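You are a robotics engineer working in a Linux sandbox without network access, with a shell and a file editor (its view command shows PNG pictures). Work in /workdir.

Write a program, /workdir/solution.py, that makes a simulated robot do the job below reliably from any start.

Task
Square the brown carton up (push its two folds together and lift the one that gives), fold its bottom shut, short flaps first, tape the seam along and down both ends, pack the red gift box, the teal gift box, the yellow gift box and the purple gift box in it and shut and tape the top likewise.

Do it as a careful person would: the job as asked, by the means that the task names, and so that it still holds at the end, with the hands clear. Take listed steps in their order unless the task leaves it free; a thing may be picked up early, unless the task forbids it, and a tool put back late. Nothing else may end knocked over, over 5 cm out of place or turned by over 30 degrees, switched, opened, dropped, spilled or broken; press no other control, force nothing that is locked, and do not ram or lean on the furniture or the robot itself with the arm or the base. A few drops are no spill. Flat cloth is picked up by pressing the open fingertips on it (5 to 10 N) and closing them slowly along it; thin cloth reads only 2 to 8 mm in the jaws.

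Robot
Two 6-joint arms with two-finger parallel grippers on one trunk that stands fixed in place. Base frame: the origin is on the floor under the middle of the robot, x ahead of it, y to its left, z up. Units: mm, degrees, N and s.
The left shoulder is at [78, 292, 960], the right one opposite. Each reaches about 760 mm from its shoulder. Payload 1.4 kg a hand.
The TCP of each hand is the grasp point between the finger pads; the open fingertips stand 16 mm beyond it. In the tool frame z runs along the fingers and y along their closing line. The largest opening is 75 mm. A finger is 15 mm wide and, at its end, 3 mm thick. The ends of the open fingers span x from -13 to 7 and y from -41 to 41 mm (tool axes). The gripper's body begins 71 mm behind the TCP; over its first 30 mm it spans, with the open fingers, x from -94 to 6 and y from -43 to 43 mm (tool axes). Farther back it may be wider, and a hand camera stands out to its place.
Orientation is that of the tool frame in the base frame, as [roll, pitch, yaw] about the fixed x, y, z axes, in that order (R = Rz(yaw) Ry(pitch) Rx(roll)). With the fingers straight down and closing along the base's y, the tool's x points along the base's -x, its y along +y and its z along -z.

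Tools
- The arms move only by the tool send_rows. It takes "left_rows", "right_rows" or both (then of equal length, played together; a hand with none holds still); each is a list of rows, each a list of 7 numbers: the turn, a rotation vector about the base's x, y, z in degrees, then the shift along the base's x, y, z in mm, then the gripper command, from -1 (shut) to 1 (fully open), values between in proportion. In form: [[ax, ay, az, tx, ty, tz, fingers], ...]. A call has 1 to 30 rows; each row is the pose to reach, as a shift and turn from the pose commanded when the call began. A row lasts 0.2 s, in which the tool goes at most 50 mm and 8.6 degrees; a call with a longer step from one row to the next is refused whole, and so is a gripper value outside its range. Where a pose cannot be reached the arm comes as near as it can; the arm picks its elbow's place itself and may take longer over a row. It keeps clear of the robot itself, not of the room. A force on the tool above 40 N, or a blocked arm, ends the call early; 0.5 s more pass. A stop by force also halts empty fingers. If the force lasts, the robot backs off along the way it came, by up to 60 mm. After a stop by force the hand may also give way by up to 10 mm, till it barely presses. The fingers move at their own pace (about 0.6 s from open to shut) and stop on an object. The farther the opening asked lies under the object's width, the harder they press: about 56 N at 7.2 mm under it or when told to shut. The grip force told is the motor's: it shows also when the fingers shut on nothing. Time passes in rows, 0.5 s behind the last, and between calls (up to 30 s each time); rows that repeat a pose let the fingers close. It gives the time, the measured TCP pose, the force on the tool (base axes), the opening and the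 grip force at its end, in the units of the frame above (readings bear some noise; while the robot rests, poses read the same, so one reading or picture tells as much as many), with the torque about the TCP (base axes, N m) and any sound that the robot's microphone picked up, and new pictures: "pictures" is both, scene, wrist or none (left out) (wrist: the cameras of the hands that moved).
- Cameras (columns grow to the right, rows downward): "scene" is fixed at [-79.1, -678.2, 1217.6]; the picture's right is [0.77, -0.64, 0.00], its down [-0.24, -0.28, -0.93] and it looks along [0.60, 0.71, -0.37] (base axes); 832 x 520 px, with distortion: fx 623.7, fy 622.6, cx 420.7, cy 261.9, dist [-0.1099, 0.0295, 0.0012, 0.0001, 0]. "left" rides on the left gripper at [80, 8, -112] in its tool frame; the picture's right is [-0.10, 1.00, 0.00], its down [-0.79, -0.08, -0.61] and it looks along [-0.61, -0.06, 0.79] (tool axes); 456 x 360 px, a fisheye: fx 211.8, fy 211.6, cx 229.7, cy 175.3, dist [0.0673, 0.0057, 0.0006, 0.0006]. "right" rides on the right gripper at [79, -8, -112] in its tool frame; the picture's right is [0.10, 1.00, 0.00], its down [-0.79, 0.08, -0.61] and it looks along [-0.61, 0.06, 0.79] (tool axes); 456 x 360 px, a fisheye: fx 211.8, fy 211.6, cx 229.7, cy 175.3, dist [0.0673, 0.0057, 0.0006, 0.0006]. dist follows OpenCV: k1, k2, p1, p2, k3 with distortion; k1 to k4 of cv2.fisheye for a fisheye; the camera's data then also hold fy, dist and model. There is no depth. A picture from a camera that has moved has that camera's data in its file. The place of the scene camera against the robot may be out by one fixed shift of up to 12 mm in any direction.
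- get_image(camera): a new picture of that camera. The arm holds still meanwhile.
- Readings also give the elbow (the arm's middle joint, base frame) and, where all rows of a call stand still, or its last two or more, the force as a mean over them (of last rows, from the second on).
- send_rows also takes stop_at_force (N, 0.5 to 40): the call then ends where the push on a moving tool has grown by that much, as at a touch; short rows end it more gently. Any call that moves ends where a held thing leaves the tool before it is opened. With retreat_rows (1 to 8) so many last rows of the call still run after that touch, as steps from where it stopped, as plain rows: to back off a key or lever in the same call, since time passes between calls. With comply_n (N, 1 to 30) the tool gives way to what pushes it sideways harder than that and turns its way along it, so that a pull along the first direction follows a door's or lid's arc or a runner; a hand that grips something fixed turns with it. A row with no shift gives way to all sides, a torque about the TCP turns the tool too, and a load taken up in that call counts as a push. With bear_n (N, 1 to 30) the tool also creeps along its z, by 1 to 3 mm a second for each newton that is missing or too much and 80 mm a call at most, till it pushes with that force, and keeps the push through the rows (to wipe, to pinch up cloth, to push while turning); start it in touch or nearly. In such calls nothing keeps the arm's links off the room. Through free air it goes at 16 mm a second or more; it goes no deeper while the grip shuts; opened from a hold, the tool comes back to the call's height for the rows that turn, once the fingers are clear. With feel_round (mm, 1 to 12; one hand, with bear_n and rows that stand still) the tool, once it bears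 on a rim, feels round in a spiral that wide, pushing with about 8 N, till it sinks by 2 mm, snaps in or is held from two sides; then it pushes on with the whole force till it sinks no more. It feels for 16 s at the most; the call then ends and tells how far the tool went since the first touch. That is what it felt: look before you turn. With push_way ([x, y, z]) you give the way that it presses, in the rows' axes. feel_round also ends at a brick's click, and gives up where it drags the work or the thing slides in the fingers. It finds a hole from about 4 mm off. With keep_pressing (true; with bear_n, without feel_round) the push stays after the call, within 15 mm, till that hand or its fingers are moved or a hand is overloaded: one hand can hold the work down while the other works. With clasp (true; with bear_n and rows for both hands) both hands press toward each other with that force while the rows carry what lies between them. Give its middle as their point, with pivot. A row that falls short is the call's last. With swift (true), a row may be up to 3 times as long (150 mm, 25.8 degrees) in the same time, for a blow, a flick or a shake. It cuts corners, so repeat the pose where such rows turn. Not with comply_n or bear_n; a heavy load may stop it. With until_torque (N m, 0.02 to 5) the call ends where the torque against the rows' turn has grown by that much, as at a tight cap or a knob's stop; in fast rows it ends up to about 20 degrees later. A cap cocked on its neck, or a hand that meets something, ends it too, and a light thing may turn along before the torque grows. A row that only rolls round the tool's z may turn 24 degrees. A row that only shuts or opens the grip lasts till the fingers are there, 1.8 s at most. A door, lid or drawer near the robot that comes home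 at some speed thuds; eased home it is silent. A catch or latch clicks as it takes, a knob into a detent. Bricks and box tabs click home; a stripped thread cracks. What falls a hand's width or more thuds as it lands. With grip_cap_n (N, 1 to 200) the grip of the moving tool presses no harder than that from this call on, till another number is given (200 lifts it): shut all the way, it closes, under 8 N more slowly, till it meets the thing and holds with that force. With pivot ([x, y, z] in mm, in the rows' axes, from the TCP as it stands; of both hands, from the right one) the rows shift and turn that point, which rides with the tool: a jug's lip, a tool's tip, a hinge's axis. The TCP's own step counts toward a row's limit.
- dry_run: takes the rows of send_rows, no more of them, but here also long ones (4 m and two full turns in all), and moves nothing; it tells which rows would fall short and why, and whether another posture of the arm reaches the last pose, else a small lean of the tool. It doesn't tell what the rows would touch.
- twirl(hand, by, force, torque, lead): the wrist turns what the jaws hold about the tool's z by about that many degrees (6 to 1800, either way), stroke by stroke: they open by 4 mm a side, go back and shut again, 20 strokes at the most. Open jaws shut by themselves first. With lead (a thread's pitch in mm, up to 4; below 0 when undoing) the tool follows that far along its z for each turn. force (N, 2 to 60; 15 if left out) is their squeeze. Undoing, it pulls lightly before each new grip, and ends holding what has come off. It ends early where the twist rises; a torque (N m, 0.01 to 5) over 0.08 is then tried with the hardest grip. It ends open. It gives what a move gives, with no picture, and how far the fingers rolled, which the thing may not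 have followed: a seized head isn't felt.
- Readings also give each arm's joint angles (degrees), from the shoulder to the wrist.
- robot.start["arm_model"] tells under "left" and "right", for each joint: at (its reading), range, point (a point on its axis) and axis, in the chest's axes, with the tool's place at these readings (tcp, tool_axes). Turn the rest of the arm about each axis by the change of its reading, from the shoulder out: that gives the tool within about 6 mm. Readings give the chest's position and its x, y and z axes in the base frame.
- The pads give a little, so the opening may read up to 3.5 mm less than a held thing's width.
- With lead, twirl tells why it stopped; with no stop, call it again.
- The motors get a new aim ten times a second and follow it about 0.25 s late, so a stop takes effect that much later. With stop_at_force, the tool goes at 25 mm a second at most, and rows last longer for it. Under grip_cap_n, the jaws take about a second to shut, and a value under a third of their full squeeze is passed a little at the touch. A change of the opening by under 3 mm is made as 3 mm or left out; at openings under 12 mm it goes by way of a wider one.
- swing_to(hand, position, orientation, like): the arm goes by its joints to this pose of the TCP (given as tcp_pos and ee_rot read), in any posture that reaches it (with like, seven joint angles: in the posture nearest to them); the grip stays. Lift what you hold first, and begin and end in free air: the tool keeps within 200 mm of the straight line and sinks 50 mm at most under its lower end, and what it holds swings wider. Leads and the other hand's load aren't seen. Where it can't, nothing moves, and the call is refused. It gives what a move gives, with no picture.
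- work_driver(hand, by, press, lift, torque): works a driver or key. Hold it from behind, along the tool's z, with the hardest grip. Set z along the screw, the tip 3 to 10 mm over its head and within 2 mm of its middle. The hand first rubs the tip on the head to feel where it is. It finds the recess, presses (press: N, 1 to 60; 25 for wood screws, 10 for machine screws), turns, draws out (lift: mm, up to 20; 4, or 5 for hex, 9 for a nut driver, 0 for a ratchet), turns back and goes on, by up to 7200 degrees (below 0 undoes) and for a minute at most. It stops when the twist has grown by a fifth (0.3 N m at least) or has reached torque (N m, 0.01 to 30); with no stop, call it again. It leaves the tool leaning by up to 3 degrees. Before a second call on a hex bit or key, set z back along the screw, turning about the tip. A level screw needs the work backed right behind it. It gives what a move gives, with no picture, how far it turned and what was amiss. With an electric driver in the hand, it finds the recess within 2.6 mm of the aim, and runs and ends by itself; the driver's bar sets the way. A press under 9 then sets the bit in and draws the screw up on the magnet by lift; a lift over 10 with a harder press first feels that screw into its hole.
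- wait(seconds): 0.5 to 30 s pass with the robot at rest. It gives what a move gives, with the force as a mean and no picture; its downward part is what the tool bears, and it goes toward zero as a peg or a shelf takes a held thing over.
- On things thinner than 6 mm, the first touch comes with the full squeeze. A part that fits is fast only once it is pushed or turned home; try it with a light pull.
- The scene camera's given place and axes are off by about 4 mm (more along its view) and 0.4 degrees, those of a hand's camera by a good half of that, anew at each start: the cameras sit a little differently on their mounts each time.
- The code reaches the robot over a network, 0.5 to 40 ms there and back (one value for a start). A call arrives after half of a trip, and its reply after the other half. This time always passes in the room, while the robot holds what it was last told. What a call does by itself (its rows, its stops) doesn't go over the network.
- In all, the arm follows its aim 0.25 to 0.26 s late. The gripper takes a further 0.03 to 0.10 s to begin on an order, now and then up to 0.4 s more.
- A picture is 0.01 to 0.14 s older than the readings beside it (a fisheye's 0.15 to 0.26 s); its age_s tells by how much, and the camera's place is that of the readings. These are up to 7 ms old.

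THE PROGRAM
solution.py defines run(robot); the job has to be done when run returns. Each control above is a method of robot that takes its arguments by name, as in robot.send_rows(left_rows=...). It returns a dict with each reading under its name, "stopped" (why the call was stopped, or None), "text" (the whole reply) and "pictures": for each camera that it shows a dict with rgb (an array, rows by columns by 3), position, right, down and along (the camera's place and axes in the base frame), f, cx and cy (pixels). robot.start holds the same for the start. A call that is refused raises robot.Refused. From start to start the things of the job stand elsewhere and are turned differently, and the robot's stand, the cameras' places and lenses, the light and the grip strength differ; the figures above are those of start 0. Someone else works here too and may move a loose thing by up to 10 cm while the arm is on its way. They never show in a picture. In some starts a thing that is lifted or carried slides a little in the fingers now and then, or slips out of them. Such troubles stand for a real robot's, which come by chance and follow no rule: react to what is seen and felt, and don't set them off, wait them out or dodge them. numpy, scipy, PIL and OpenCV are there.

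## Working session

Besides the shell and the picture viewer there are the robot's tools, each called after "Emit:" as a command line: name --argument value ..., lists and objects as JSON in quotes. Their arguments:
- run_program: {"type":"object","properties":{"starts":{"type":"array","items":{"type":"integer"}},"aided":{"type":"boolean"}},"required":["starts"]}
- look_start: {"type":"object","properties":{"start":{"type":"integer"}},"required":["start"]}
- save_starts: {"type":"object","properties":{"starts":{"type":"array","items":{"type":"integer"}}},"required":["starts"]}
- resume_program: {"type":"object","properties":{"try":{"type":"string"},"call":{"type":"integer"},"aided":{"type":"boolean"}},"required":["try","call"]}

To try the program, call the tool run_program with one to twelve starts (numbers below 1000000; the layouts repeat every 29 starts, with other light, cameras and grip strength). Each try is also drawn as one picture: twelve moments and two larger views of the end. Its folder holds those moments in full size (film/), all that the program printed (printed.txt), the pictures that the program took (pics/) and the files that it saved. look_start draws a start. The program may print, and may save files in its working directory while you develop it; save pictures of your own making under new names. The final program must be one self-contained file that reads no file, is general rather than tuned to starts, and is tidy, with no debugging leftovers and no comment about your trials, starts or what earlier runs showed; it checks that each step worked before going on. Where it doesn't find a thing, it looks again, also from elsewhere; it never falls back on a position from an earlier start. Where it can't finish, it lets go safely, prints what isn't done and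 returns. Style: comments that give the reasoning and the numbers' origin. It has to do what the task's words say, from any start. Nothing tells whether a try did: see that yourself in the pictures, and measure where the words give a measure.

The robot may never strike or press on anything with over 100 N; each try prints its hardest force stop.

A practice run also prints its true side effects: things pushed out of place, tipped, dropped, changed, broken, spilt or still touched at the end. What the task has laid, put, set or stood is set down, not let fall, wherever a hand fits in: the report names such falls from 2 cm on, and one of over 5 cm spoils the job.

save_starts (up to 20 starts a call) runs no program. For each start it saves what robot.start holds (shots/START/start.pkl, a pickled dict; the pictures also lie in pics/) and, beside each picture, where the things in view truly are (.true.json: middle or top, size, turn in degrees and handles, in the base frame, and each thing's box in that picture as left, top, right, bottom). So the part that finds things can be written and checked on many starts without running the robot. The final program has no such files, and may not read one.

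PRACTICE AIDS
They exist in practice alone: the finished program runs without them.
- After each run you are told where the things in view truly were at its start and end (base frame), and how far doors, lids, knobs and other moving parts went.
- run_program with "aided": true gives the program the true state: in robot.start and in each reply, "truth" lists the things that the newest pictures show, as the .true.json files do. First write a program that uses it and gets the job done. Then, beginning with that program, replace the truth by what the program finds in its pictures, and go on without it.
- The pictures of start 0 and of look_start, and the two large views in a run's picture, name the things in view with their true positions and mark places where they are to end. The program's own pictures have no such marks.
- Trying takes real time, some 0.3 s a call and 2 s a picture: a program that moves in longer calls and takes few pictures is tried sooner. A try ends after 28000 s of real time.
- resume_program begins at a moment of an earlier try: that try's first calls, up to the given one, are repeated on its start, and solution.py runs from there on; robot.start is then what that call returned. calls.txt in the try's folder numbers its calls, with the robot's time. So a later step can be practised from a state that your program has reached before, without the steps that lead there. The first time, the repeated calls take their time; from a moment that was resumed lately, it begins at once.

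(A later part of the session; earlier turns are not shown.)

```bash
cd /workdir; cat src/a_geometry.py src/b_motion.py
```

```text
from collections import Counter, namedtuple
from functools import lru_cache, partial
from itertools import product

import cv2
import numpy as np
from scipy.optimize import least_squares  # DEV
from scipy.spatial.transform import Rotation

# ---------------------------------------------------------------- geometry (mm, degrees, N)

X, Y, Z = np.eye(3)
ZERO = np.zeros(3)
TABLE = 740.0


class Trouble(Exception):
    """A step did not go as planned."""


def sind(a):
    return np.sin(np.radians(a))


def cosd(a):
    return np.cos(np.radians(a))


def norm(v):
    return np.linalg.norm(v, axis=-1)


def unit(v):
    v = np.asarray(v, float)
    return v / norm(v)[..., None]


def wrap(a, period=360):
    return (a + period / 2) % period - period / 2


def angle(a, b):
    return np.degrees(np.arccos(np.clip((unit(a) * unit(b)).sum(-1), -1, 1)))


def heading(v):
    return np.degrees(np.arctan2(v[1], v[0]))


def turn(rotvec):
    return Rotation.from_rotvec(rotvec, degrees=True).as_matrix()


def rotvec(R):
    return Rotation.from_matrix(R).as_rotvec(degrees=True)


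def about(axis, a):
    """Turn about the base's axis number 0, 1 or 2; a may be an array."""
    i, j = (axis + 1) % 3, (axis + 2) % 3
    R = np.zeros(np.shape(a) + (3, 3))
    R[..., axis, axis] = 1
    R[..., i, i] = R[..., j, j] = cosd(a)
    R[..., j, i], R[..., i, j] = sind(a), -sind(a)
    return R


def yawed(a):
    return about(2, a)


def frame(z, x):
    """The orientation with this z axis whose x axis comes nearest to x."""
    z = unit(z)
    x = unit(x - z * np.dot(x, z))
    return np.array([x, np.cross(z, x), z]).T


def between(a, b, f):
    return a + (b - a) * f


def ease(f):
    f = np.clip(f, 0, 1)
    return f * f * (3 - 2 * f)


def shortfall(value, want):
    return np.maximum(0, want - value) ** 2


class Guess:
    """Numbers to be fitted to pictures, believed to lie within `spread` of where they start."""

    def __init__(self, value, spread):
        self.value, self.mean, self.spread = (np.array(v, float) for v in (value, value, spread))


class Block:
    """A cuboid, for keeping clear of things."""

    def __init__(self, centre, axes, size):
        self.centre, self.axes, self.half = np.array(centre, float), axes, np.array(size) / 2
        self.top = self.centre[2] + np.abs(axes[2]) @ self.half

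    def distance(self, columns):
        centre, axes, half = (v.astype(columns.dtype) for v in (self.centre, self.axes, self.half))
        d = np.abs(axes.T @ (columns - centre[:, None])) - half[:, None]
        return np.sqrt((np.maximum(d, 0) ** 2).sum(0)) + np.minimum(d.max(0), 0)


# ---------------------------------------------------------------- the arms' model

# Links and ranges as robot.start["arm_model"] gives them; its third joint is a dummy.
SIDE = {"left": -1, "right": 1}
OTHER = {"left": "right", "right": "left"}
LOW = np.array([-148, -88, 20, -88, 2, -118.0])  # the elbow is straight at 14
HIGH = np.array([173, 118, 175, 88, 178, 118.0])
UPPER_ARM, FOREARM, WRIST = np.array([0, 0, 264.0]), np.array([-60, 0, 245.0]), np.array([0.25, 0, 74.26])
HAND = np.array([44, 0, 166.0])  # from the last joint to the TCP
TIP = np.array([0, 0, 16.0])
DOWN = np.diag([-1.0, 1, -1])

# The motors are springs (N m per radian: their torque over their lag). Behind the motors, unseen by
# the readings, the gears give way (degrees per N m) and have play (degrees), as the cameras show.
STIFFNESS = np.array([80, 80, 80, 10, 10, 10.0])
GIVE = np.array([0.057, 0.057, 0.057, 0.4, 0.4, 0.4])
PLAY = np.array([0, 0, 0, 0.13, 0.16, 0])


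@lru_cache
def hand_balls(h, opening):
    """The hand as balls (x, y, z, radius) in the tool frame, fingertips first.

    The fingers are wedges with a hollow -x side that thicken from 3 to 25 mm; then come the
    gripper's plate, its motor, and the camera on its bracket."""
    balls = []
    for z, back, thick in ((13, -6, 3), (4, -12, 4), (-6, -19, 7), (-16, -27, 10), (-29, -37, 16), (-42, -50, 22), (-57, -78, 25)):
        r = max(thick / 2, 3)
        across = np.linspace(back, 6 - r, int((6 - r - back) / max(1.3 * r, 7)) + 1 + (z < 10))
        balls += [(x, s * (opening + thick) / 2, z, r) for x in across for s in (-1, 1)]
    balls += [(x, y, -78, 11) for x in (-84, -64, -44, -24, -4) for y in (-34, 0, 34)] + [(-82, 0, -96, 14)]
    balls += [(-44, 0, z, 31) for z in (-108, -137, -166)]
    balls += [(5, 0, -130, 12), (30, 0, -135, 12), (55, 0, -135, 12), (86, -8 * SIDE[h], -120, 20)]
    return np.array(balls, float)


TIPS, FINGERS = 12, len(hand_balls("left", 0)) - 23  # balls of the last 25 mm, and of the whole fingers


def clearance(balls, blocks, enough=60.0):
    """Least distance of each set of balls from the blocks, up to `enough`."""
    flat = balls.reshape(-1, 4).T.astype(np.float32)
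    least = np.full(flat.shape[1], enough, np.float32)
    for block in blocks:
        close = np.flatnonzero(flat[2] - flat[3] < block.top + enough)
        least[close] = np.minimum(least[close], block.distance(flat[:3, close]) - flat[3, close])
    return least.reshape(balls.shape[:-1]).min(-1).astype(float)


def dots(points):
    """Points as balls of no size."""
    return np.concatenate([points, np.zeros(points.shape[:-1] + (1,))], -1)


def gap(a, b):
    """Least distance between two bodies; the thin fingertips are left out."""
    a, b = (v[..., v.reshape(-1, *v.shape[-2:])[0, :, 3] >= 5, :] for v in (a, b))
    a, b = ((v - [400, 0, 950, 0]).astype(np.float32) for v in (a, b))
    square = a[..., :3] @ np.swapaxes(-2 * b[..., :3], -1, -2)
    square += (a[..., :, None, :3] ** 2).sum(-1) + 1
    square += (b[..., None, :, :3] ** 2).sum(-1)
    return ((np.sqrt(square) - a[..., :, None, 3]).min(-2) - b[..., 3]).min(-1).astype(float)


def spread_orientations():
    """Tool orientations 5 degrees apart in direction (down to slightly up) and 12 in roll."""
    k = np.arange(900) + 0.5
    z, a = k / 720 - 1, k * 137.508
    directions = np.c_[np.sqrt(1 - z * z) * cosd(a), np.sqrt(1 - z * z) * sind(a), z]
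    return np.concatenate([frame(d, np.array([-1, 0, -1.01])) @ yawed(np.arange(0, 360, 12)) for d in directions])


ORIENTATIONS = spread_orientations()
JITTER = turn(np.random.default_rng(0).normal(0, 3.5, (200, 3)) * (np.arange(200) > 0)[:, None])

# A place on a planned path: where the tool point is, how the hand has turned since the path's
# start, and the blocks to keep clear of there: all of the hand, and all but its fingers.
Stop = namedtuple("Stop", "at turn blocks near opening", defaults=(np.eye(3), (), (), 0))
Choice = namedtuple("Choice", "R cost room balls variant")


class Arm:
    """An arm's kinematics. `mounting` is its shoulder's shift, and its tilt about x and y."""

    def __init__(self, hand, tilt=0.0):
        self.hand, self.side = hand, SIDE[hand]
        self.mounting = Guess([0, 0, 0, 0, tilt], [4, 4, 5, 0.5, 0.6])
        self.offset = Guess(np.zeros(6), [0.8, 0.8, 0.8, 3.5, 1.5, 3.5])  # true joint angles minus readings

    def shoulder(self):
        """Its place and axes. A shift makes up for the wrist's offset: the TCP is never read far wrong."""
        *shift, roll, pitch = self.mounting.value
        return np.array([60 + 4.4 * self.offset.value[3], -300.0 * self.side, 960]) + shift, about(0, roll) @ about(1, pitch)

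    def chain(self, q):
        """For joint angles (..., 6): points on the joints, their axes, the TCP and its orientation."""
        s, (origin, tilt) = self.side, self.shoulder()
        base = tilt @ yawed(s * q[..., 0])
        upper, fore, wrist = (base @ about(1, q[..., 1:k].sum(-1)) for k in (2, 3, 4))
        R = wrist @ about(0, s * (q[..., 4] - 90)) @ yawed(s * q[..., 5])
        links = [0 * base[..., 0], 20.26 * base[..., 0], upper @ UPPER_ARM, fore @ FOREARM, wrist @ WRIST, 0 * base[..., 0]]
        points = origin + np.cumsum(np.stack(links, -2), -2)
        axes = np.stack([s * base[..., 2]] + [base[..., 1]] * 3 + [s * wrist[..., 0], s * R[..., 2]], -2)
        return points, axes, points[..., 5, :] + R @ HAND, R

    def forward(self, q):
        return self.chain(q)[2:]

    def inverse(self, p, R):
        """Joint angles for TCP poses, and how far they stay from the limits (below 0: out of reach)."""
        s, (origin, tilt) = self.side, self.shoulder()
        c = (p - R @ HAND - origin) @ tilt
        swing = np.degrees(np.arctan2(c[..., 1], c[..., 0]))
        M = yawed(-swing) @ tilt.T @ R
        pitch = wrap(np.degrees(np.arctan2(M[..., 0, 2], M[..., 2, 2])) - 110) + 110
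        w = about(1, pitch) @ WRIST
        out, up = np.hypot(c[..., 0], c[..., 1]) - 20.26 - w[..., 0], c[..., 2] - w[..., 2]
        a, b, d = norm(UPPER_ARM), norm(FOREARM), np.hypot(out, up)
        bend = np.arccos(np.clip((d * d - a * a - b * b) / (2 * a * b), -1, 1))
        lift = np.degrees(np.arctan2(out, up) - np.arctan2(b * np.sin(bend), a + b * np.cos(bend)))
        elbow = np.degrees(bend + np.arctan2(-FOREARM[0], FOREARM[2]))
        lean = -np.degrees(np.arcsin(np.clip(M[..., 1, 2], -1, 1)))
        roll = np.degrees(np.arctan2(M[..., 1, 0], M[..., 1, 1]))
        q = np.stack([s * swing, lift, elbow, pitch - lift - elbow, 90 + s * lean, s * roll], -1)
        read = q - self.offset.value
        return q, np.minimum(np.minimum(read - LOW, HIGH - read).min(-1), (a + b - d) / 2)

    def jacobian(self, q, point):
        """Motion of a tool point (m) and turn of the tool per radian of each joint, one joint a row."""
        points, axes, p, R = self.chain(q)
        return np.hstack([np.cross(axes, p + R @ point - points) / 1000, axes])

    def beyond(self, q, torque=0):
        """How far the joints stand beyond their readings while the motors add this torque."""
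        points, axes, p, R = self.chain(q)
        weights = ((2, (points[1] + points[2]) / 2, 11.8), (3, (points[2] + points[3]) / 2, 9.8), (5, points[4], 4.9), (6, p + R @ [-35, 0, -110], 7.8))
        load = sum(np.cross(axes, points - centre)[:, 2] * weight / 1000 * (np.arange(6) < k) for k, centre, weight in weights) - torque
        return self.offset.value + GIVE * load + PLAY * np.tanh(load / 0.03)

    def body(self, q, opening=0, held=()):
        """Hand, held thing and arm as balls (..., n, 4) in the base frame."""
        points, axes, p, R = self.chain(q)
        hand = np.vstack([hand_balls(self.hand, opening), *held])
        _, root, elbow, wrist, last, _ = np.moveaxis(points, -2, 0)
        motor = self.side * axes[..., 4, :]
        arm = [last - 72 * motor, last - 40 * motor, (last + wrist) / 2]
        arm += [wrist + f * (elbow - wrist) for f in np.arange(6) / 5] + [elbow + f * (root - elbow) for f in (0.25, 0.5)]
        centres = np.concatenate([p[..., None, :] + hand[:, :3] @ np.swapaxes(R, -1, -2), np.stack(arm, -2)], -2)
        radii = np.r_[hand[:, 3], 35, 33, 33, 36, 34, 34, 34, 34, 42, 38, 38]
        return np.concatenate([centres, np.broadcast_to(radii[:, None], centres.shape[:-1] + (1,))], -1)

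    def rank(self, stops, prefer, among=ORIENTATIONS, point=TIP, opening=0, want=12, other=None, keep=800):
        """Orientations for a path, best first: liked by prefer, well in reach and clear of things."""
        cost = prefer(among)
        among, cost = among[cost < cost.min() + 200], cost[cost < cost.min() + 200]
        solved = [self.inverse(s.at - s.turn @ among @ point, s.turn @ among) for s in stops]
        margin = np.min([m for _, m in solved], 0)
        cost = cost + shortfall(margin, 16) / 15 + 5 * shortfall(margin, 7)
        best = np.argsort(cost)[:keep]
        balls = np.stack([self.body(q[best], s.opening or opening) for s, (q, _) in zip(stops, solved)], 1)
        room = np.min([np.minimum(clearance(balls[:, k, TIPS:], s.blocks), clearance(balls[:, k, FINGERS:], s.near))
                       for k, s in enumerate(stops)], 0)
        if other is not None:
            room = np.minimum(room, gap(balls, other).min(1) - 12)
        cost = cost[best] + shortfall(room, want) / 8
        order = np.argsort(cost)
        if WHY[0]: why(self, stops, among[best][order][0], point, opening, cost[order[0]])  # DEV
        return Choice(among[best][order], cost[order], np.minimum(room, margin[best] - 4)[order], balls[order], np.zeros(len(order)))

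    def choose(self, stops, prefer, **options):
        rough = self.rank(stops, prefer, **options)
        fine = self.rank(stops, prefer, **dict(options, among=JITTER @ rough.R[0]))
        note('choose', self.hand, fine.cost[0], fine.room[0], fine.R[0].T[[0, 2]].round(2).tolist())  # DEV
        if fine.room[0] < -5:
            raise Trouble(f"the {self.hand} hand finds no room to work")
        return fine.R[0]


TOLD = {h: Arm(h) for h in SIDE}  # the arms as the robot itself reckons them


def merged(rankings):
    """One ranking from {variant of the path: its ranking}."""
    fields = [np.concatenate(f) for f in zip(*(r._replace(variant=r.variant + v) for v, r in rankings.items()))]
    order = np.argsort(fields[1])
    return Choice(*(f[order] for f in fields))


def choose_both(left, right, want=28):
    """From two rankings over paths played together, the best pair that keeps the arms apart."""
    total = left.cost[:150, None] + right.cost[:150]
    best = (np.inf,)
    for i, j in zip(*np.unravel_index(np.argsort(total, axis=None)[:2500], total.shape)):
        if total[i, j] >= best[0]:
            break
        apart = gap(left.balls[i], right.balls[j]).min()
        best = min(best, (total[i, j] + shortfall(apart, want) / 8, i, j, apart))
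    _, i, j, apart = best
    note('both', best, left.room[i], right.room[j], left.variant[i], right.variant[j], left.R[i].T[[0, 2]].round(2).tolist(), right.R[j].T[[0, 2]].round(2).tolist())  # DEV
    if min(left.room[i], right.room[j], apart - 12) < -3:
        raise Trouble("the two hands find no room to work together")
    return {"left": left.R[i], "right": right.R[j]}, {"left": left.variant[i], "right": right.variant[j]}
# ---------------------------------------------------------------- moving the arms

# Where a hand is to be: its tool point `point` at `at`, turned as R, with the jaws `opening` mm
# apart (None: as they are), pushing with `force`.
Way = namedtuple("Way", "at R opening force point", defaults=(None, ZERO, TIP))
# What a hand holds: its width in the jaws, and, in the tool frame, its balls and its weight's centre.
Held = namedtuple("Held", "width balls centre weight", defaults=(ZERO, 0.0))
NOTHING = Held(0, np.zeros((0, 4)))
ROOM = [Block((700, 0, TABLE - 100), np.eye(3), (1000, 3000, 200)),
        Block((50, 0, 865), np.eye(3), (250, 870, 90)),  # the plate that carries the arms
        Block((400, 530, 1000), np.eye(3), (2000, 200, 2000))]  # the room's left wall
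MAX_LAG = (90, 17.5)  # a hand that trails its aim by over 100 mm or 20 degrees counts as blocked


def together(moments):
    """[{hand: way}, ...] -> {hand: [way, ...]}"""
    return {h: [m[h] for m in moments] for h in moments[0]}


class Arms:
    """Moves the hands in true coordinates.

    The joints are springs, so a push is made by aiming each joint beyond its place by torque over
    stiffness. What friction and sag leave over is learnt from the readings as the move goes on."""

    def __init__(self, robot):
        self.robot, self.reply = robot, robot.start
        self.model = {h: Arm(h, tilt=-1.2) for h in SIDE}
        self.nudge = {h: ZERO for h in SIDE}  # true place minus the model's, from a close look in this posture
        self.opening = {h: self.reply[h + "_opening"] for h in SIDE}
        self.heard = ""
        self.sent, self.way, self.learnt, self.held = {}, {}, {}, dict.fromkeys(SIDE, NOTHING)
        for h in SIDE:
            self.take_stock(h)

    def __getitem__(self, h):
        return self.model[h]

    def reading(self, h):
        R = Rotation.from_euler("xyz", self.reply[h + "_ee_rot"], degrees=True).as_matrix()
        return TOLD[h].inverse(np.array(self.reply[h + "_tcp_pos"]), R)[0]

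    def joints(self, h):
        read, way = self.reading(h), self.way[h]
        q = read + self[h].beyond(read, self.torque(h, read, way.point, way.force))
        q[0] -= 0.15 * np.tanh((self.sent[h][0] - read[0]) / 0.2)  # no weight takes up the first joint's play
        return q

    def pose(self, h):
        p, R = self[h].forward(self.joints(h))
        return p + self.nudge[h], R

    def at(self, h):
        p, R = self.pose(h)
        return p + R @ self.way[h].point

    def width(self, h):
        return self.reply[h + "_opening"]

    def body(self, h, q=None, opening=None):
        return self[h].body(self.joints(h) if q is None else q, self.width(h) if opening is None else opening, [self.held[h].balls])

    def solve(self, h, way):
        return self[h].inverse(way.at - way.R @ way.point - self.nudge[h], way.R)

    def take_stock(self, h):
        self.sent[h], self.learnt[h], self.way[h] = self.reading(h), np.zeros(6), Way(ZERO, DOWN)
        self.way[h] = Way(*self.pose(h), point=ZERO)

    def torque(self, h, q, point, force):
        held = self.held[h]
        return self[h].jacobian(q, point)[:, :3] @ force + self[h].jacobian(q, held.centre)[:, 2] * held.weight

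    def push(self, h):
        """The force with which the tool point presses, from the joints' lag, weighted by their friction."""
        q, point = self.joints(h), self.way[h].point
        torque = np.radians(self.sent[h] - self.reading(h)) * STIFFNESS - self.torque(h, q, point, ZERO)
        return np.linalg.lstsq(self[h].jacobian(q, point)[:, :3] / STIFFNESS[:, None], torque / STIFFNESS, rcond=None)[0]

    def command(self, h, way):
        q, margin = self.solve(h, way)
        if margin < -8:
            raise Trouble(f"a place is out of the {h} hand's reach")
        torque = self.torque(h, q, way.point, way.force)
        lag = np.degrees(torque / STIFFNESS) + self.learnt[h]
        twist = np.radians(lag) @ self[h].jacobian(q, ZERO)
        lag /= max(1, norm(twist[:3]) * 1000 / MAX_LAG[0], np.degrees(norm(twist[3:])) / MAX_LAG[1])
        return np.clip(q - self[h].beyond(q, torque) + lag, LOW + 1, HIGH - 1)

    def take(self, reply):
        self.reply = reply
        self.heard += str(reply.get("heard", ""))
        self.log()  # DEV

    def listen(self):
        """The sounds since this was last asked."""
        heard, self.heard = self.heard, ""
        return heard

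    def lost(self, h):
        return self.width(h) < 0.6 * self.held[h].width - 1

    def play(self, tracks, **options):
        """Send {hand: rows of six joint angles and the opening}."""
        for first in range(0, max(map(len, tracks.values())), 30):
            rows = {}
            for h, track in tracks.items():
                part = track[first:first + 30]
                (p0, R0), (p, R) = TOLD[h].forward(self.sent[h]), TOLD[h].forward(part[:, :6])
                rows[h + "_rows"] = np.c_[rotvec(R @ R0.T), p - p0, np.clip(part[:, 6] / 37.5 - 1, -1, 1)].tolist()
                self.sent[h], self.opening[h] = part[-1, :6], part[-1, 6]
            self.take(self.robot.send_rows(**rows, pictures="none", **options))
            reason = self.reply["stopped"] or next((key for key in self.reply if "out of reach" in key), None)
            if reason:
                note('CUT', reason, self.reply.get(reason))  # DEV
                self.regain()
                raise Trouble(f"a move was cut short: {reason}")
            if any(map(self.lost, SIDE)):
                raise Trouble("a thing has slipped out of the fingers")

    def regain(self):
        """Rows count from the robot's own aim, which a stop changes; swing_to sets it to a known one."""
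        for h in SIDE:
            self.take_stock(h)
        for h in SIDE:
            p, R = TOLD[h].forward(self.sent[h])
            try:
                self.take(self.robot.swing_to(hand=h, position=p.tolist(), like=np.insert(self.sent[h], 2, 0).tolist(),
                                              orientation=Rotation.from_matrix(R).as_euler("xyz", degrees=True).tolist()))
            except self.robot.Refused:
                continue

    def rows_between(self, h, a, b, pace):
        (p0, R0), (p1, R1) = TOLD[h].forward(a), TOLD[h].forward(b)
        return int(max(norm(p1 - p0) / pace, norm(rotvec(R1 @ R0.T)) / min(pace / 2, 6.5), np.abs(b - a).max() / 9)) + 1

    def go(self, paths, pace=15, learn=0.0, free=None, slack=14, dwell=1, **options):
        """Straight moves through {hand: way or list of ways}, `pace` mm a row.

        Afterwards the share `learn` of the miss is added to later aims, except along free[hand],
        the direction in which the thing touched sets the place. Friction alone leaves some 5 mm:
        a miss of over `slack` means that something is in the way."""
        paths = {h: [w] if isinstance(w, Way) else w for h, w in paths.items()}
        tracks = {h: [] for h in paths}
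        last = {h: self.sent[h] for h in paths}
        for goals in zip(*paths.values()):
            goals = dict(zip(paths, goals))
            count = max(self.rows_between(h, last[h], self.command(h, w), pace) for h, w in goals.items())
            for h, b in goals.items():
                a = self.way[h]
                a = a._replace(at=a.at + a.R @ (b.point - a.point), point=b.point)
                jump, spin = last[h] - self.command(h, a), rotvec(b.R @ a.R.T)
                if b.opening is not None:
                    self.opening[h] = b.opening
                for f in np.arange(1, count + 1) / count:
                    way = b._replace(at=a.at + f * (b.at - a.at), R=turn(f * spin) @ a.R, force=a.force + f * (b.force - a.force))
                    last[h] = self.command(h, way) + (1 - f) * jump
                    tracks[h].append([*last[h], self.opening[h]])
                self.way[h] = b
        self.play({h: np.array(t + t[-1:] * dwell) for h, t in tracks.items()}, **options)
        for h in paths if learn else ():
            way, normal = self.way[h], (free or {}).get(h, ZERO)
            miss = way.at - self.at(h)
            miss = miss - normal * (miss @ normal)
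            ahead = unit(way.force + 1e-9) * min(0, miss @ unit(way.force + 1e-9)) * way.force.any()  # what is pushed gave way early
            if norm(miss - ahead) > slack:
                raise Trouble(f"something is in the {h} hand's way")
            miss = np.r_[miss / 1000, np.radians(rotvec(way.R @ self.pose(h)[1].T))]
            step = np.linalg.solve(self[h].jacobian(self.joints(h), way.point).T, miss)
            self.learnt[h] = np.clip(self.learnt[h] + learn * np.degrees(step), -9, 9)

    def settle(self, paths, within=2.0, **options):
        """Go, and correct until the hands are where they should be."""
        for _ in range(3):
            self.go(paths, learn=0.85, **options)
            paths = {h: self.way[h] for h in paths}
            if max(norm(w.at - self.at(h)) for h, w in paths.items()) < within:
                break

    def grip(self, ways, widths, force):
        """Shut the jaws, and make sure that what they have is as thick as it should be."""
        self.go({h: w._replace(opening=0) for h, w in ways.items()}, dwell=6, grip_cap_n=force)
        note('grip', [self.width(h) for h in ways])  # DEV
        if not all(widths[0] < self.width(h) < widths[1] for h in ways):
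            raise Trouble("a grip has missed")

    def back_off(self, h, blocks):
        """Draw a hand away from what it touches, by the way that leaves it the most room."""
        way = self.way[h]

        def room(goal):
            q, margins = zip(*(self.solve(h, way._replace(at=between(way.at, goal, f))) for f in (0.3, 0.6, 1)))
            return clearance(self.body(h, np.array(q)), blocks).sum() - 10 * shortfall(min(margins), 2)

        goals = [way.at + d * unit(between(Z, -way.R[:, 2], f) + 1e-6) for d in (10, 30, 55) for f in (0, 0.5, 1)]
        self.go({h: way._replace(at=max(goals, key=room))}, pace=10)

    def relax(self, *hands):
        for h in hands or SIDE:
            self.learnt[h] = np.zeros(6)

    def wait(self, seconds):
        self.take(self.robot.wait(seconds=seconds))

    def route(self, h, a, b, opening, blocks, other):
        """A path in joint space by two random via points: (cost, least room, its joints)."""
        rng, f = np.random.default_rng(0), np.linspace(0, 1, 9)[1:, None]

        def judge(vias):
            knots = np.concatenate([np.broadcast_to(a, vias[:, :1].shape), vias, np.broadcast_to(b, vias[:, :1].shape)], 1)
            q = (knots[:, :-1, None] + f * np.diff(knots, axis=1)[:, :, None]).reshape(len(vias), -1, 6)
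            balls = self.body(h, q, opening)
            room = np.minimum(clearance(balls, blocks), gap(balls, other) - 10)
            stride = np.abs(np.diff(knots, axis=1) * [1, 1, 1, 0.6, 0.6, 0.5]).max(-1)
            cost = ((shortfall(room, 30) / 60 + shortfall(room, 8) + 1) * np.repeat(stride + 3, 8, 1)).sum(1)
            k = cost.argmin()
            return cost[k], room[k].min(), vias[k], knots[k], room[k]

        straight = a + np.outer([1 / 3, 2 / 3], b - a)
        raised = [np.array([a, b]) + [0, -lift, 0, 0, 0, 0] for lift in (6, 12, 20, 30)]
        best = judge(straight[None])
        if best[1] < 25:
            best = judge(np.clip([straight, *raised], LOW + 4, HIGH - 4))
            for spread in (16, 12, 8, 6, 4, 25, 12, 6):
                if spread == 25 and best[1] > 8:
                    break
                noise = rng.normal(0, spread, (40, 2, 6)) * (np.arange(40) > 0)[:, None, None]
                best = judge(np.clip(best[2] + noise, LOW + 4, HIGH - 4))
        return best[0], best[1] - min(max(best[4][-1], 0), self.room(h, a, opening, blocks, other), 6), best[3]

    def room(self, h, q, opening, blocks, other):
        balls = self.body(h, q, opening)
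        return min(clearance(balls, blocks), gap(balls, other) - 10)

    def travel(self, goals, blocks, pace=42):
        """Free moves to {hand: way} that keep clear of the blocks and of the other arm."""
        self.relax(*goals)
        self.nudge.update(dict.fromkeys(goals, ZERO))
        start = {h: self.joints(h) for h in SIDE}
        end = {h: np.clip(self.solve(h, w)[0], LOW + 2, HIGH - 2) for h, w in goals.items()}
        wide = {h: self.width(h) if w.opening is None else w.opening for h, w in goals.items()}
        plans = []
        for order in {tuple(goals), tuple(goals)[::-1]} if len(goals) > 1 else [tuple(goals)]:
            now, plan = dict(start), {}
            for h in order:
                plan[h] = self.route(h, start[h], end[h], wide[h], blocks, self.body(OTHER[h], now[OTHER[h]]))
                now[h] = end[h]
            plans.append(plan)
        plan = min(plans, key=lambda p: (sum(r[0] for r in p.values()), tuple(p)))
        note('travel', {h: (round(r[0]), round(r[1])) for h, r in plan.items()})  # DEV
        if min(r[1] for r in plan.values()) < -4:
            raise Trouble("no free way for the hands")
        tracks = {}
        for h, (_, _, knots) in plan.items():
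            self.way[h] = goals[h]
            knots = [self.sent[h]] + [self.command(h, Way(*self[h].forward(q), point=ZERO)) for q in (*knots[1:3], end[h])]
            legs = [np.linspace(a, b, self.rows_along(h, a, b, pace) + 1)[1:] for a, b in zip(knots, knots[1:])]
            opening = self.opening[h] if goals[h].opening is None else goals[h].opening
            tracks[h] = np.vstack(knots[:1] * (3 if opening < self.opening[h] - 5 else 0) + legs + [knots[-1]])  # jaws shut before they set off
            tracks[h] = np.c_[tracks[h], np.full(len(tracks[h]), opening)]
        if len(tracks) == 2:  # both at once where that keeps them apart too
            count = max(map(len, tracks.values()))
            both = {h: t[np.minimum(np.arange(count), len(t) - 1)] for h, t in tracks.items()}
            apart = gap(*(self.body(h, t[:, :6] + self[h].offset.value, wide[h]) for h, t in both.items()))
            if apart.min() > min(40, apart[0] - 1, apart[-1] - 1):
                return self.play(both)
        for h, track in tracks.items():
            self.play({h: track})

    def rows_along(self, h, a, b, pace):
        p, R = TOLD[h].forward(np.linspace(a, b, 9))
        spin = norm(rotvec(R[1:] @ np.swapaxes(R[:-1], 1, 2))).max()
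        return int(8 * max(norm(np.diff(p, axis=0)).max() / pace, spin / min(pace / 4, 8))) + 1
```

```bash
cd /workdir; cat src/c_things.py; sed -n 1,330p src/f_steps.py
```

```text
# ---------------------------------------------------------------- the things of the job

SHORT, LONG = 0, 1
BOARD = 3.5  # thickness of the carton's card
FLAP = 76.4  # from hinge to edge
INSIDE = (150, 220)  # length of the short and the long walls
HALF_HEIGHT = (46.7, 50.7)  # the long walls are taller, so that their flaps lie on the short ones
FLAT = 2.1  # corner angle of the flat carton: the card's thickness keeps it from 0
SIDES = [(SHORT, -1), (SHORT, 1), (LONG, -1), (LONG, 1)]


class Carton:
    """The carton as a hinged model.

    U runs along the seam, to the right; A points to the end that is worked on; N = A x U points
    away from the robot when it stands, and up when it lies. `corner` is 90 when it is square.
    `flaps` and `under` are the fold angles, in the order of SIDES, at that end and the other."""

    def __init__(self, centre, U, A=Z, corner=90.0, flaps=(0,) * 4, under=(0,) * 4):
        self.centre, self.U, self.A, self.N = np.array(centre, float), U, A, np.cross(A, U)
        self.corner, self.flaps, self.under = corner, flaps, under
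        self.axes = np.array([U, self.N, A]).T
        self.yaw, self.upright, self.sealed = heading(U), A[2] > 0.5, under[0] > 45

    @classmethod
    def standing(cls, x, y, yaw, corner=90.0, sealed=False, flaps=(0,) * 4):
        """On its upright flaps, or on its sealed bottom."""
        height = HALF_HEIGHT[LONG] + (BOARD / 2 if sealed else FLAP)
        return cls((x, y, TABLE + height), yawed(yaw)[:, 0], Z, corner, flaps, (90 * sealed,) * 4)

    @classmethod
    def lying(cls, x, y, yaw, corner=90.0, sealed=False):
        """On a long wall, whose middle is at x, y, with the end to work on toward the robot."""
        U, ahead, _ = yawed(yaw).T
        centre = np.array([x, y, TABLE + BOARD]) + INSIDE[SHORT] / 2 * (U * cosd(corner) + Z * sind(corner))
        return cls(centre, U, -ahead, corner, under=(90 * sealed,) * 4)

    def but(self, **changes):
        return Carton(**{key: changes.get(key, getattr(self, key)) for key in ("centre", "U", "A", "corner", "flaps", "under")})

    def pose(self):
        x, y, _ = self.centre if self.upright else self.wall(LONG, -1)[0]
        return x, y, self.yaw, self.corner, *self.flaps

    def posed(self, x, y, yaw, corner, *flaps):
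        return (Carton.standing if self.upright else Carton.lying)(x, y, yaw, corner, self.sealed).but(flaps=flaps)

    def looseness(self):
        """By how much the corner and the flaps may be off."""
        if self.corner < 15:
            return 3 * (self.corner > FLAT), 0, 0, 0, 0
        return 1.5 if self.sealed else 12, *[10 if 10 < f < 80 else 5 for f in self.flaps]

    def point(self, u, n, a):
        """a counts from the short flaps' hinges."""
        return self.centre + self.axes @ [u, n, a + HALF_HEIGHT[SHORT]]

    def local(self, p):
        return (p - self.point(0, 0, 0)) @ self.axes

    def wall(self, kind, sign):
        """Its middle, its direction and its outward normal."""
        slant = self.U * cosd(self.corner) + self.N * sind(self.corner)
        along, across = (slant, self.U * INSIDE[LONG]) if kind == SHORT else (self.U, slant * INSIDE[SHORT])
        out = sign * unit(across - along * (across @ along))
        return self.centre + sign * across / 2 + out * BOARD / 2, along, out

    def flap(self, kind, sign, fold, end=1):
        """The middle of its hinge, its direction from there, and the normal of its outer face."""
        middle, _, out = self.wall(kind, sign)
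        A = end * self.A
        return middle + A * HALF_HEIGHT[kind], A * cosd(fold) - out * sind(fold), out * cosd(fold) + A * sind(fold)

    def panel(self, kind, sign, fold, end=1):
        hinge, outward, normal = self.flap(kind, sign, fold, end)
        return Block(hinge + outward * FLAP / 2, np.array([self.wall(kind, sign)[1], outward, normal]).T, (INSIDE[kind] - 6, FLAP, BOARD))

    def panels(self):
        """{(end, kind, sign): Block}; end 0 is the wall."""
        panels = {}
        for k, (kind, sign) in enumerate(SIDES):
            middle, along, out = self.wall(kind, sign)
            panels[0, kind, sign] = Block(middle, np.array([along, self.A, out]).T, (INSIDE[kind], 2 * HALF_HEIGHT[kind], BOARD))
            for end, folds in ((1, self.flaps), (-1, self.under)):
                panels[end, kind, sign] = self.panel(kind, sign, folds[k], end)
        return panels

    def blocks(self, *but_for):
        return [block for key, block in self.panels().items() if key not in but_for]

    def faces(self):
        """The blocks as pictures show them: when it lies flat, its dark rims are lost in their shadows."""
        return [Block(b.centre + 1.25 * Z, b.axes, 2 * b.half - [0, 1, 2.5]) if self.corner < 10 else b for b in self.blocks()]

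    def hull(self):
        """One block round the walls and what is below them."""
        top = self.point(0, 0, 6)
        size = (227 + 150 * abs(cosd(self.corner)), 150 * sind(self.corner) + 7, top[2] - TABLE)
        return Block((*top[:2], (top[2] + TABLE) / 2), self.axes, size)


GIFTS = ("red", "teal", "yellow", "purple")
GIFT = np.array([54, 54, 76.0])
ON_BOARD = TABLE + 8

# Where a gift or the gun is: the middle of its foot, its yaw, and 90 for a gift that lies on its side.
Place = namedtuple("Place", "foot yaw tipped", defaults=(0,))


def gift_pose(gift, up=0):
    """The middle of its bottom, and its axes."""
    axes = yawed(gift.yaw) @ about(1, gift.tipped)
    return gift.foot + Z * (GIFT[0 if gift.tipped else 2] / 2 + up) - axes[:, 2] * GIFT[2] / 2, axes


def gift_blocks(gift, size=GIFT):
    bottom, axes = gift_pose(gift)
    return [Block(bottom + axes[:, 2] * GIFT[2] / 2, axes, size)]


# The tape gun in its own frame: the origin is the roller's middle, x runs from the handle to the
# nose, y from the roller's side to the roll's. It lies with z up.
ROLL = np.array([-104.5, 57.5, 0])  # middle of the roll of tape, whose radius is 55
ROLLER = 12.5  # radius
GUN_CENTRE, GUN_WEIGHT = np.array([-121, 50, 0.0]), 4.4
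GUN_BALLS = np.array([(x, 33, 0, 20) for x in (-281, -251, -221, -191)] + [(-6, 8, z, 20) for z in (-15, 15)]
                     + [(*(ROLL + 28 * yawed(a)[:, 0]), 36) for a in range(0, 360, 60)], float)


def gun_frame(gun):
    """Origin and axes of a lying gun, whose Place is that of its roll."""
    axes = yawed(gun.yaw)
    return gun.foot + Z * 29 - axes @ ROLL, axes


def gun_blocks(gun):
    origin, axes = gun_frame(gun)
    return ([Block(origin + axes @ [-232, 33, 0], axes, (126, 22, 36)), Block(origin + axes @ [-16, 10, 0], axes, (60, 50, 58))]
            + [Block(origin + axes @ ROLL, axes @ yawed(a), (102, 43, 58)) for a in (0, 45, 90, 135)])
# ---------------------------------------------------------------- the job

WORK_YAW = -52.0
TRIES = 6

# The right hand while it lifts the fold, in the flat carton's frame: the pad of its outer finger is the ramp.
RAMP_POINT, RAMP_CLEAR = np.array([0, -37.5, 16]), (250, -45, 145)
RAMP_START, RAMP_END = frame((-0.65, 0.2, -1), -Y), frame((-0.68, 0.21, -0.7), np.array([-0.14, -0.98, -0.15]))


def lifting(corner):
    """The ramp's place under the right wall, and the hand's orientation."""
    R = turn(rotvec(RAMP_END @ RAMP_START.T) * np.clip((corner - 15) / 45, 0, 1)) @ RAMP_START
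    return np.array([110 + 142 * cosd(corner), -35, 142 * sind(corner) - 4 * cosd(corner)]), R


PIN_AT, AJAR = 18, 34  # the left hand's place along the ledge, and the corner angle of the first lift
FLAT_RIM = [(u, v, 0) for u in np.linspace(-113, 263, 9) for v in np.linspace(-127, 127, 7) if abs(u - 75) > 180 or abs(v) > 120]

# Ways to pinch a flap, in its frame (along the hinge, normal, toward the edge).
PINCHES = np.array([frame((sind(a), 0, -cosd(a)), s * X) for a in range(-60, 61, 5) for s in (1, -1)])
PINCH_AT = 57  # from the hinge: the pads lie wholly on the flap

# What the jaws read on a thing, and the force of the grip.
ON_FLAP, ON_HANDLE, ON_GIFT = ((1.5, 11), 25), ((17, 28), 200), ((47, 58), 30)

CREASE = (260, 395)  # N mm that bend a short and a long flap's crease
PUSH_AT = 57  # from a short flap's hinge
RIDGE_TIPS = np.array([(x, y, 16.0) for x in (-8, 7) for y in (-3, 3)])
RIDGES = unit(np.array([(x, y, -20) for x in (-33, 7) for y in (-11, 11)]) - RIDGE_TIPS)
RAMP_REACH = 24
HALF_SHUT = 54  # from 45 degrees on, a long flap keeps the short ones down


def ridge_slopes(R, inward):
    """Slopes of the shut fingers' four long edges, seen along the flap's edge."""
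    ridges = RIDGES @ np.swapaxes(R, -1, -2)
    return np.degrees(np.arctan2(ridges[..., 2], ridges @ inward))


def ramp_place(box, sign, u, slope, fold, up):
    """Where the fingertip is while the sloping fingers lie on a long flap's edge."""
    hinge, outward, normal = box.flap(LONG, sign, fold)
    slope = min(slope, 90 - fold)
    down = RAMP_REACH * (sign * box.N * cosd(slope) - Z * sind(slope))
    return hinge + box.U * u + outward * FLAP + normal * BOARD / 2 + down + Z * up + sign * box.N * 0.6 * min(up, 25)


def gun_grip(lean, side, x):
    """The hand on the gun's handle, in the gun's frame; side 1 has its camera toward the nose."""
    return np.array([x, 33, -6.0]), frame((sind(lean), 0, -cosd(lean)), side * X)


WORKING_GRIP = gun_grip(12, 1, -188)
ON_WALL, ON_TOP = 113.5 + ROLLER, 5.8 + ROLLER  # the roller's middle when it touches the carton


def on_gun(gun, grip):
    origin, axes = gun_frame(gun)
    return Way(origin + axes @ grip[0], axes @ grip[1], point=ZERO)


# The gifts go into the left end, so that the right flap can be bent in past square beside them.
# (u, n, and the way in which the gift is tilted: the fingers thicken upward and must miss the flaps)
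SLOTS = [(-76, 40, (0, -14)), (-4, 40, (0, -14)), (-75, -38, (14, 0)), (-1, -38, (0, 0))]
GIFT_GRIP = GIFT[2] - 10  # the TCP over the gift's foot
GIFT_BALLS = np.array([(0, 0, z, 38) for z in (30, 46)], float)
OVER_GIFTS = 95
LEANS, ASLANT = range(-24, 49, 6), (-54, -48, -42, 42, 48, 54)  # about the closing line, toward the camera


def slot_path(box, slot):
    """Poses of a gift from over the rim down to the floor.

    It enters nearer to the middle, and tilted toward the robot: so high, the hand can't point down."""
    u, n, tilt = slot
    tilt, entry = box.axes @ [*tilt, 0], -18 * box.N
    edge, up = tilt / max(norm(tilt), 1) * GIFT[0] / 2, Z * GIFT[2] / 2
    centre = box.point(u, n, -2 * HALF_HEIGHT[SHORT] + BOARD / 2) + edge + turn(np.cross(Z, tilt)) @ (up - edge)
    inward = box.axes @ [12 * (u < -50), -12 * np.sign(n), 0]
    turns = [turn(np.cross(Z, between(tilt, entry, f))) for f in (1, 0.55, 0.2, 0, 0)]
    return [(centre + height * Z + share * inward - T @ up, T @ box.axes) for T, height, share in zip(turns, (205, 140, 95, 55, 0), (1, 1, 0.3, 0, 0))]


def on_gift(pose, grip, opening=None):
    foot, axes = pose
    return Way(foot + axes[:, 2] * GIFT_GRIP, axes @ grip, opening, point=ZERO)


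def gift_grips(arm, poses, blocks, opening=75, leans=LEANS):
    """Ranking of the grips, in the gift's frame, that can follow its poses."""
    stops = [Stop(foot + axes[:, 2] * GIFT_GRIP, axes, blocks) for foot, axes in poses]
    return merged({lean: arm.rank(stops, lambda G: np.full(len(G), abs(lean) / 12), among=yawed(np.arange(4) * 90) @ DOWN @ about(1, -lean),
                              point=ZERO, opening=opening) for lean in leans})


def apart(p, yaw, q, other_yaw):
    """How much two places differ, with a degree counting as 3 mm."""
    return max(norm(p[:2] - q[:2]), 3 * abs(wrap(yaw - other_yaw)))


def flap_frame(box, sign, u, fold):
    hinge, outward, _ = box.flap(LONG, sign, fold)
    return hinge + box.U * u + outward * PINCH_AT, np.array([box.U, np.cross(outward, box.U), outward]).T


class Job:
    def __init__(self, robot):
        self.arms = Arms(robot)
        self.eyes = Eyes(robot, self.arms)
        self.box = None  # the carton as last seen, or as a step should have left it
        self.maybe = []  # what else may have become of it in that step
        self.berth = None  # where it is to stand
        self.moves = 0  # how often it has been moved back there
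        self.strips = 0  # seams taped
        self.tied = False  # whether the tape joins the gun to the carton
        self.filled = {}  # {gift: slot}
        self.carried = {}  # {hand: (name, the place it came from, grip)}
        self.home = None  # where the gun lay before it was touched

    # -------- what comes next

    def to_do(self):
        """The steps that the pictures and the touch don't yet show as done, in their order: [(what, how)]."""
        box, taped = self.box, self.strips > 0
        braced = taped or min(box.flaps[:2]) > 75  # it can't be sheared any more
        folded = min(box.flaps) > 38  # the long flaps rest at about 50 degrees
        astray = box.upright and self.strips < 2 and self.moves < 3 and apart(box.centre, box.yaw, self.berth.centre, self.berth.yaw) > 30
        gun = self.eyes.places.get("gun")
        steps = [("open the flat carton", self.open_up, taped or box.upright or box.corner > 45),
                 ("stand it on its end", self.stand_up, taped or box.upright),
                 ("square it up", self.pull_square, braced or box.corner > 84 and not astray),
                 ("move it back to its place", self.move_back, not astray),
                 ("fold the bottom's short flaps", self.fold_bottom_short, braced),
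                 ("fold the bottom's long flaps", self.fold_long, taped or folded),
                 ("tape the bottom", self.tape, taped),
                 ("tip the carton over", self.tip_over, box.sealed),
                 ("stand it on its bottom", self.stand_up, box.sealed and box.upright),
                 *[(f"pack the {name} gift box", partial(self.pack, name), name in self.filled) for name in GIFTS],
                 ("fold the top's short flaps", self.fold_top, box.sealed and max(box.flaps[2:]) > 38),
                 ("fold the top's long flaps", self.fold_long, box.sealed and folded),
                 ("tape the top", self.tape, self.strips > 1),
                 ("put the tape gun back", self.return_gun, not self.home or gun and apart(*gun[:2], *self.home[:2]) < 25)]
        return [(what, how) for what, how, done in steps if not done]

    def attempt(self, step):
        self.maybe = []
        try:
            step()
        except Trouble as trouble:
            print("Trouble:", trouble)
            note('TROUBLE', trouble); self.eyes.peek('scene', 'right', 'left')  # DEV
            self.let_go()
        self.look()

    def let_go(self):
        """After trouble: stop pushing, back off, and put back what the hands still carry."""
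        for last in False, False, True:
            try:
                return self.come_away()
            except Trouble as trouble:
                print("Trouble:", trouble)
                note('TROUBLE', trouble)  # DEV
                if last:
                    raise

    def come_away(self):
        arms = self.arms
        for h in [h for h in self.carried if arms.lost(h)]:
            name, place, _ = self.carried.pop(h)
            below = arms.pose(h)[0] + arms.pose(h)[1] @ arms.held[h].centre
            self.eyes.places[name] = self.eyes.ground(place._replace(foot=below))
            self.eyes.missing.add(name)
            arms.held[h] = NOTHING
        arms.relax()
        arms.go({h: Way(*arms.pose(h), point=ZERO) for h in SIDE})
        gripping = [h for h in SIDE if h not in self.carried and arms.opening[h] == 0 and arms.width(h) > 1.5]
        if gripping:
            arms.go({h: arms.way[h]._replace(opening=min(arms.width(h) + 28, 75)) for h in gripping}, dwell=3)
        for h in SIDE:
            arms.back_off(h, self.around() + self.box.blocks())
        if self.tied and self.carried:
            self.tied = False  # it is tried only once
            over = [self.gun(u, ON_TOP + 30, tilt) for u, tilt in ((self.box.local(arms.pose("right")[0])[0], 10), (-60, 40))]
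            arms.go({"right": over + [self.gun(-ON_WALL - 10, a, self.far_lean()) for a in (ON_TOP + 10, -50)]})
            self.cut()
        self.tied = False
        for h, (name, place, grip) in list(self.carried.items()):
            self.put_gun() if name == "gun" else self.set_down(h, place, grip)

    def give_up(self):
        """Leaves the gun where it lay and the hands clear, as far as that can be done."""
        for step in self.let_go, self.return_gun, partial(self.travel, **PARK):
            try:
                step()
            except (Trouble, self.arms.robot.Refused) as trouble:
                print("Trouble:", trouble)

    # -------- getting about

    def around(self):
        return ROOM + self.eyes.blocks()

    def travel(self, pace=42, **goals):
        self.arms.travel(goals, self.around() + self.box.blocks(), pace)

    def approach(self, pace=42, **goals):
        """Travel to the carton, and make sure from there that it is where the hands expect it."""
        self.travel(pace, **goals)
        self.eyes.sight(list(goals), self.box)

    def look(self):
        """With both hands out of the way, see where the carton has got to."""
        self.travel(**PARK)
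        self.box = self.eyes.look([self.box, *self.maybe])

    def spot(self, length, width, yaw, wish, room=12, overhang=15):
        """The free place nearest to `wish` for a footprint of this size."""
        x, y = np.meshgrid(np.arange(330, 640, 5.0), np.arange(-330, 20, 5.0))
        centres = np.c_[x.ravel(), y.ravel(), np.full(x.size, TABLE + 4)]
        k = np.linspace(-0.5, 0.5, 9)
        rim = np.array([(a * length, b * width, 0) for a in k for b in k if max(abs(a), abs(b)) == 0.5]) @ yawed(yaw).T
        points = centres[:, None] + rim
        free = clearance(dots(points), self.eyes.blocks())
        cost = norm(centres[:, :2] - wish) + 5 * shortfall(free, room) + 2 * shortfall(points[..., 0].min(1), self.eyes.edge - overhang)
        note('spot', centres[cost.argmin()], free[cost.argmin()])  # DEV
        return centres[cost.argmin(), :2]

    def work_spot(self, sealed):
        """The tape gun pushes the carton some way along its seam, so room is left at its left end.

        Sealed, it stands lower: farther out, the gun then clears the robot's plate."""
        U = yawed(WORK_YAW)[:2, 0]
        return self.spot(227 + 24, 157, WORK_YAW, np.array([475 if sealed else 450, -145]) - 12 * U, overhang=55) + 12 * U

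    # -------- squaring

    def lie_cost(self, x, y, yaw):
        """How badly a place suits for squaring, for arrays of places of the flat carton: 0 is good."""
        axes, origin = yawed(yaw), np.stack([x, y, np.full_like(x, TABLE + BOARD)], -1)
        spots = lambda points: origin[:, None] + np.array(points, float) @ np.swapaxes(axes, 1, 2)
        room = lambda points: clearance(dots(spots(points)), self.eyes.blocks())
        arm = self.arms["right"]
        reach = lambda p, R: arm.inverse(spots([p])[:, 0] - axes @ R @ RAMP_POINT, axes @ R)
        cost = shortfall(reach(*lifting(50))[1], 14) + shortfall(reach(RAMP_CLEAR, RAMP_START)[1], 6)
        cost += shortfall(clearance(arm.body(reach((268, -35, 0), RAMP_START)[0], 75)[:, TIPS:], self.around()[1:]), 14)
        cost += shortfall(spots([(0, -125, 0)])[:, 0, 0], 336)  # nearer, the left hand meets the robot's plate
        cost += 3 * shortfall(room(FLAT_RIM + [(280, v, 0) for v in (-50, -20)]), 8)
        cost += shortfall(room([(-110, v, 70) for v in range(-120, 121, 20)]), 45) / 8
        return cost + shortfall(spots([(u, -127, 0) for u in (0, 260)])[..., 0].min(1), self.eyes.edge + 5) / 4

    def shift_flat(self):
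        """Slide the flat carton to where both hands can work on it; returns False if it lies there."""
        arms, flat = self.arms, self.box
        origin = flat.wall(LONG, -1)[0]
        x, y, yaw = (v.ravel() for v in np.meshgrid(np.arange(440, 561, 10.0), np.arange(-210, -29, 10.0), np.arange(-108, -73, 4.0)))
        x, y, yaw = np.r_[origin[0], x], np.r_[origin[1], y], np.r_[flat.yaw, yaw]
        bad = self.lie_cost(x, y, yaw)
        k = np.argmin(bad + (np.hypot(x - x[0], y - y[0]) + 2 * abs(yaw - yaw[0])) / 8)
        note('lie', bad[0], bad[k], x[k], y[k], yaw[k])  # DEV
        if bad[0] < bad[k] + 40:
            return False
        # The open fingertips press on the middle: their pads hold better than the table does.
        ends = [np.array([x[i], y[i], TABLE + 2 * BOARD]) + yawed(yaw[i]) @ [75, 0, 0] for i in (0, k)]
        spin = yawed(yaw[k] - yaw[0])
        stops = [Stop(p + z * Z, T, self.around()) for p, T in zip(ends, (np.eye(3), spin)) for z in (0, 40)]
        R = arms["right"].rank(stops, lambda G: 0 * G[..., 0, 0], among=yawed(np.arange(0, 360, 10)) @ DOWN, opening=75).R[0]
        self.approach(right=Way(ends[0] + 45 * Z, R, 75))
        arms.settle({"right": Way(ends[0] + 12 * Z, R)})
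        arms.go({"right": [Way(ends[0], R, force=-f * Z) for f in (2, 8)]}, pace=6)
        pull = 3.5 * unit(ends[1] - ends[0])
        arms.go({"right": [Way(ends[0], R, force=pull - 8 * Z), Way(ends[1], spin @ R, force=pull - 8 * Z)]}, pace=8, learn=0.8, free={"right": Z}, slack=35)
        arms.go({"right": Way(ends[1], spin @ R, force=pull - 8 * Z)}, pace=8)
        arms.relax()
        arms.go({"right": [Way(arms.at("right"), spin @ R), Way(ends[1] + 50 * Z, spin @ R)]}, pace=12)
        self.box = Carton.lying(x[k], y[k], yaw[k], FLAT)
        return True

    def open_up(self):
        """Push the right fold toward the left one and lift it, while the left hand keeps the lower layer down.

        The lower layer shows only as a ledge of 4 mm. Only a steep finger holds on that, and a steep
        hand is in the rising flaps' way: so the first time the carton is opened only a little, and
        the second time the gap that it has kept lets a slanting finger in."""
        ajar = self.box.corner > 4.5
        for _ in range(0 if ajar else 3):
            if not self.shift_flat():
                break
            self.look()
        arms, flat = self.arms, self.box
        U, V = flat.U, -flat.A
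        axes, origin = np.array([U, V, Z]).T, flat.wall(LONG, -1)[0] + Z * BOARD / 2
        at = lambda u, v, z: origin + axes @ [u, v, z]
        opened = lambda corner: Carton.lying(*(origin + 4 * V)[:2], flat.yaw, corner)
        swept = lambda c: np.array([(*at(-110 + r * cosd(c), v, r * sind(c)), 4) for r in range(30, 151, 20) for v in range(-120, 121, 30)])
        widest = max([c for c in range(90, 121, 2) if clearance(swept(c), self.eyes.blocks()) > 12] + [90]) + 3 if ajar else AJAR
        lean, inmost, above, strict = (45, -116, 6, 0.06) if ajar else (24, -124, 4, 1)

        def ramp(u, z, force=ZERO):
            return Way(at(u, -35, z), axes @ RAMP_START, 75, force, RAMP_POINT)

        def lift(corner, force=1.5):
            p, R = lifting(corner)
            return Way(at(*p), axes @ R, 75, force * (Z * cosd(corner) - U * sind(corner)), RAMP_POINT)

        sweep = Block(at(40, 0, 0), axes, (540, 254, 300 * sind(min(widest, 90)) + 7))
        passing = np.concatenate([arms.body("right", arms.solve("right", lift(c))[0], 75) for c in np.linspace(widest / 2, widest, 3)])
        R = arms["left"].choose([Stop(at(PIN_AT, v, z), blocks=self.around(), near=[sweep]) for v, z in ((inmost, 0), (-148, 0), (-142, 50))],
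                                lambda G: (np.degrees(np.arctan2(G[..., 2] @ V, -G[..., 2, 2])) - lean) ** 2 * strict / 4
                                + 150 * strict * (G[..., 1] @ U) ** 2 + 8 * (G[..., 2] @ U) ** 2, want=6, other=passing)

        def pin(v, z, force=0):
            return Way(at(PIN_AT, v, z), R, 0, force * (0.2 * V - Z))

        self.approach(left=pin(-142, 50), right=ramp(272, 60))
        self.maybe = [opened(corner) for corner in (FLAT, 7, 20, 45, 65)]
        arms.settle({"left": pin(-142, 30), "right": ramp(272, 40)})
        if not ajar:  # the upper layer's top tells the fingertip's true height
            top = (110 + PIN_AT) * sind(FLAT) + BOARD
            arms.go({"left": pin(-110, top + 12), "right": ramp(272, 8)}, pace=10, learn=0.8)
            arms.go({"left": pin(-110, top, 3)}, pace=5, dwell=2)
            arms.nudge["left"] = arms.nudge["left"] + Z * (at(0, 0, top) - arms.at("left"))[2]
            note('touch', arms.nudge["left"])  # DEV
            arms.go({"left": [pin(-112, top + 10), pin(-148, top + 8)]}, pace=10)
        arms.go({"left": pin(-148, 5), "right": ramp(272, 8)}, pace=10, learn=0.8)

        # Friction holds the hand off by millimetres, by the way it comes: so it takes a run-up until that ends at the right height.
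        for _ in range(4):
            arms.go({"left": [pin(-148, above), pin(-135, above)], "right": [ramp(272, 0, -2 * Z)] * 2}, pace=5, learn=0.8, free={"right": Z})
            if abs(arms.at("left")[2] - origin[2] - above) < 1.5:
```

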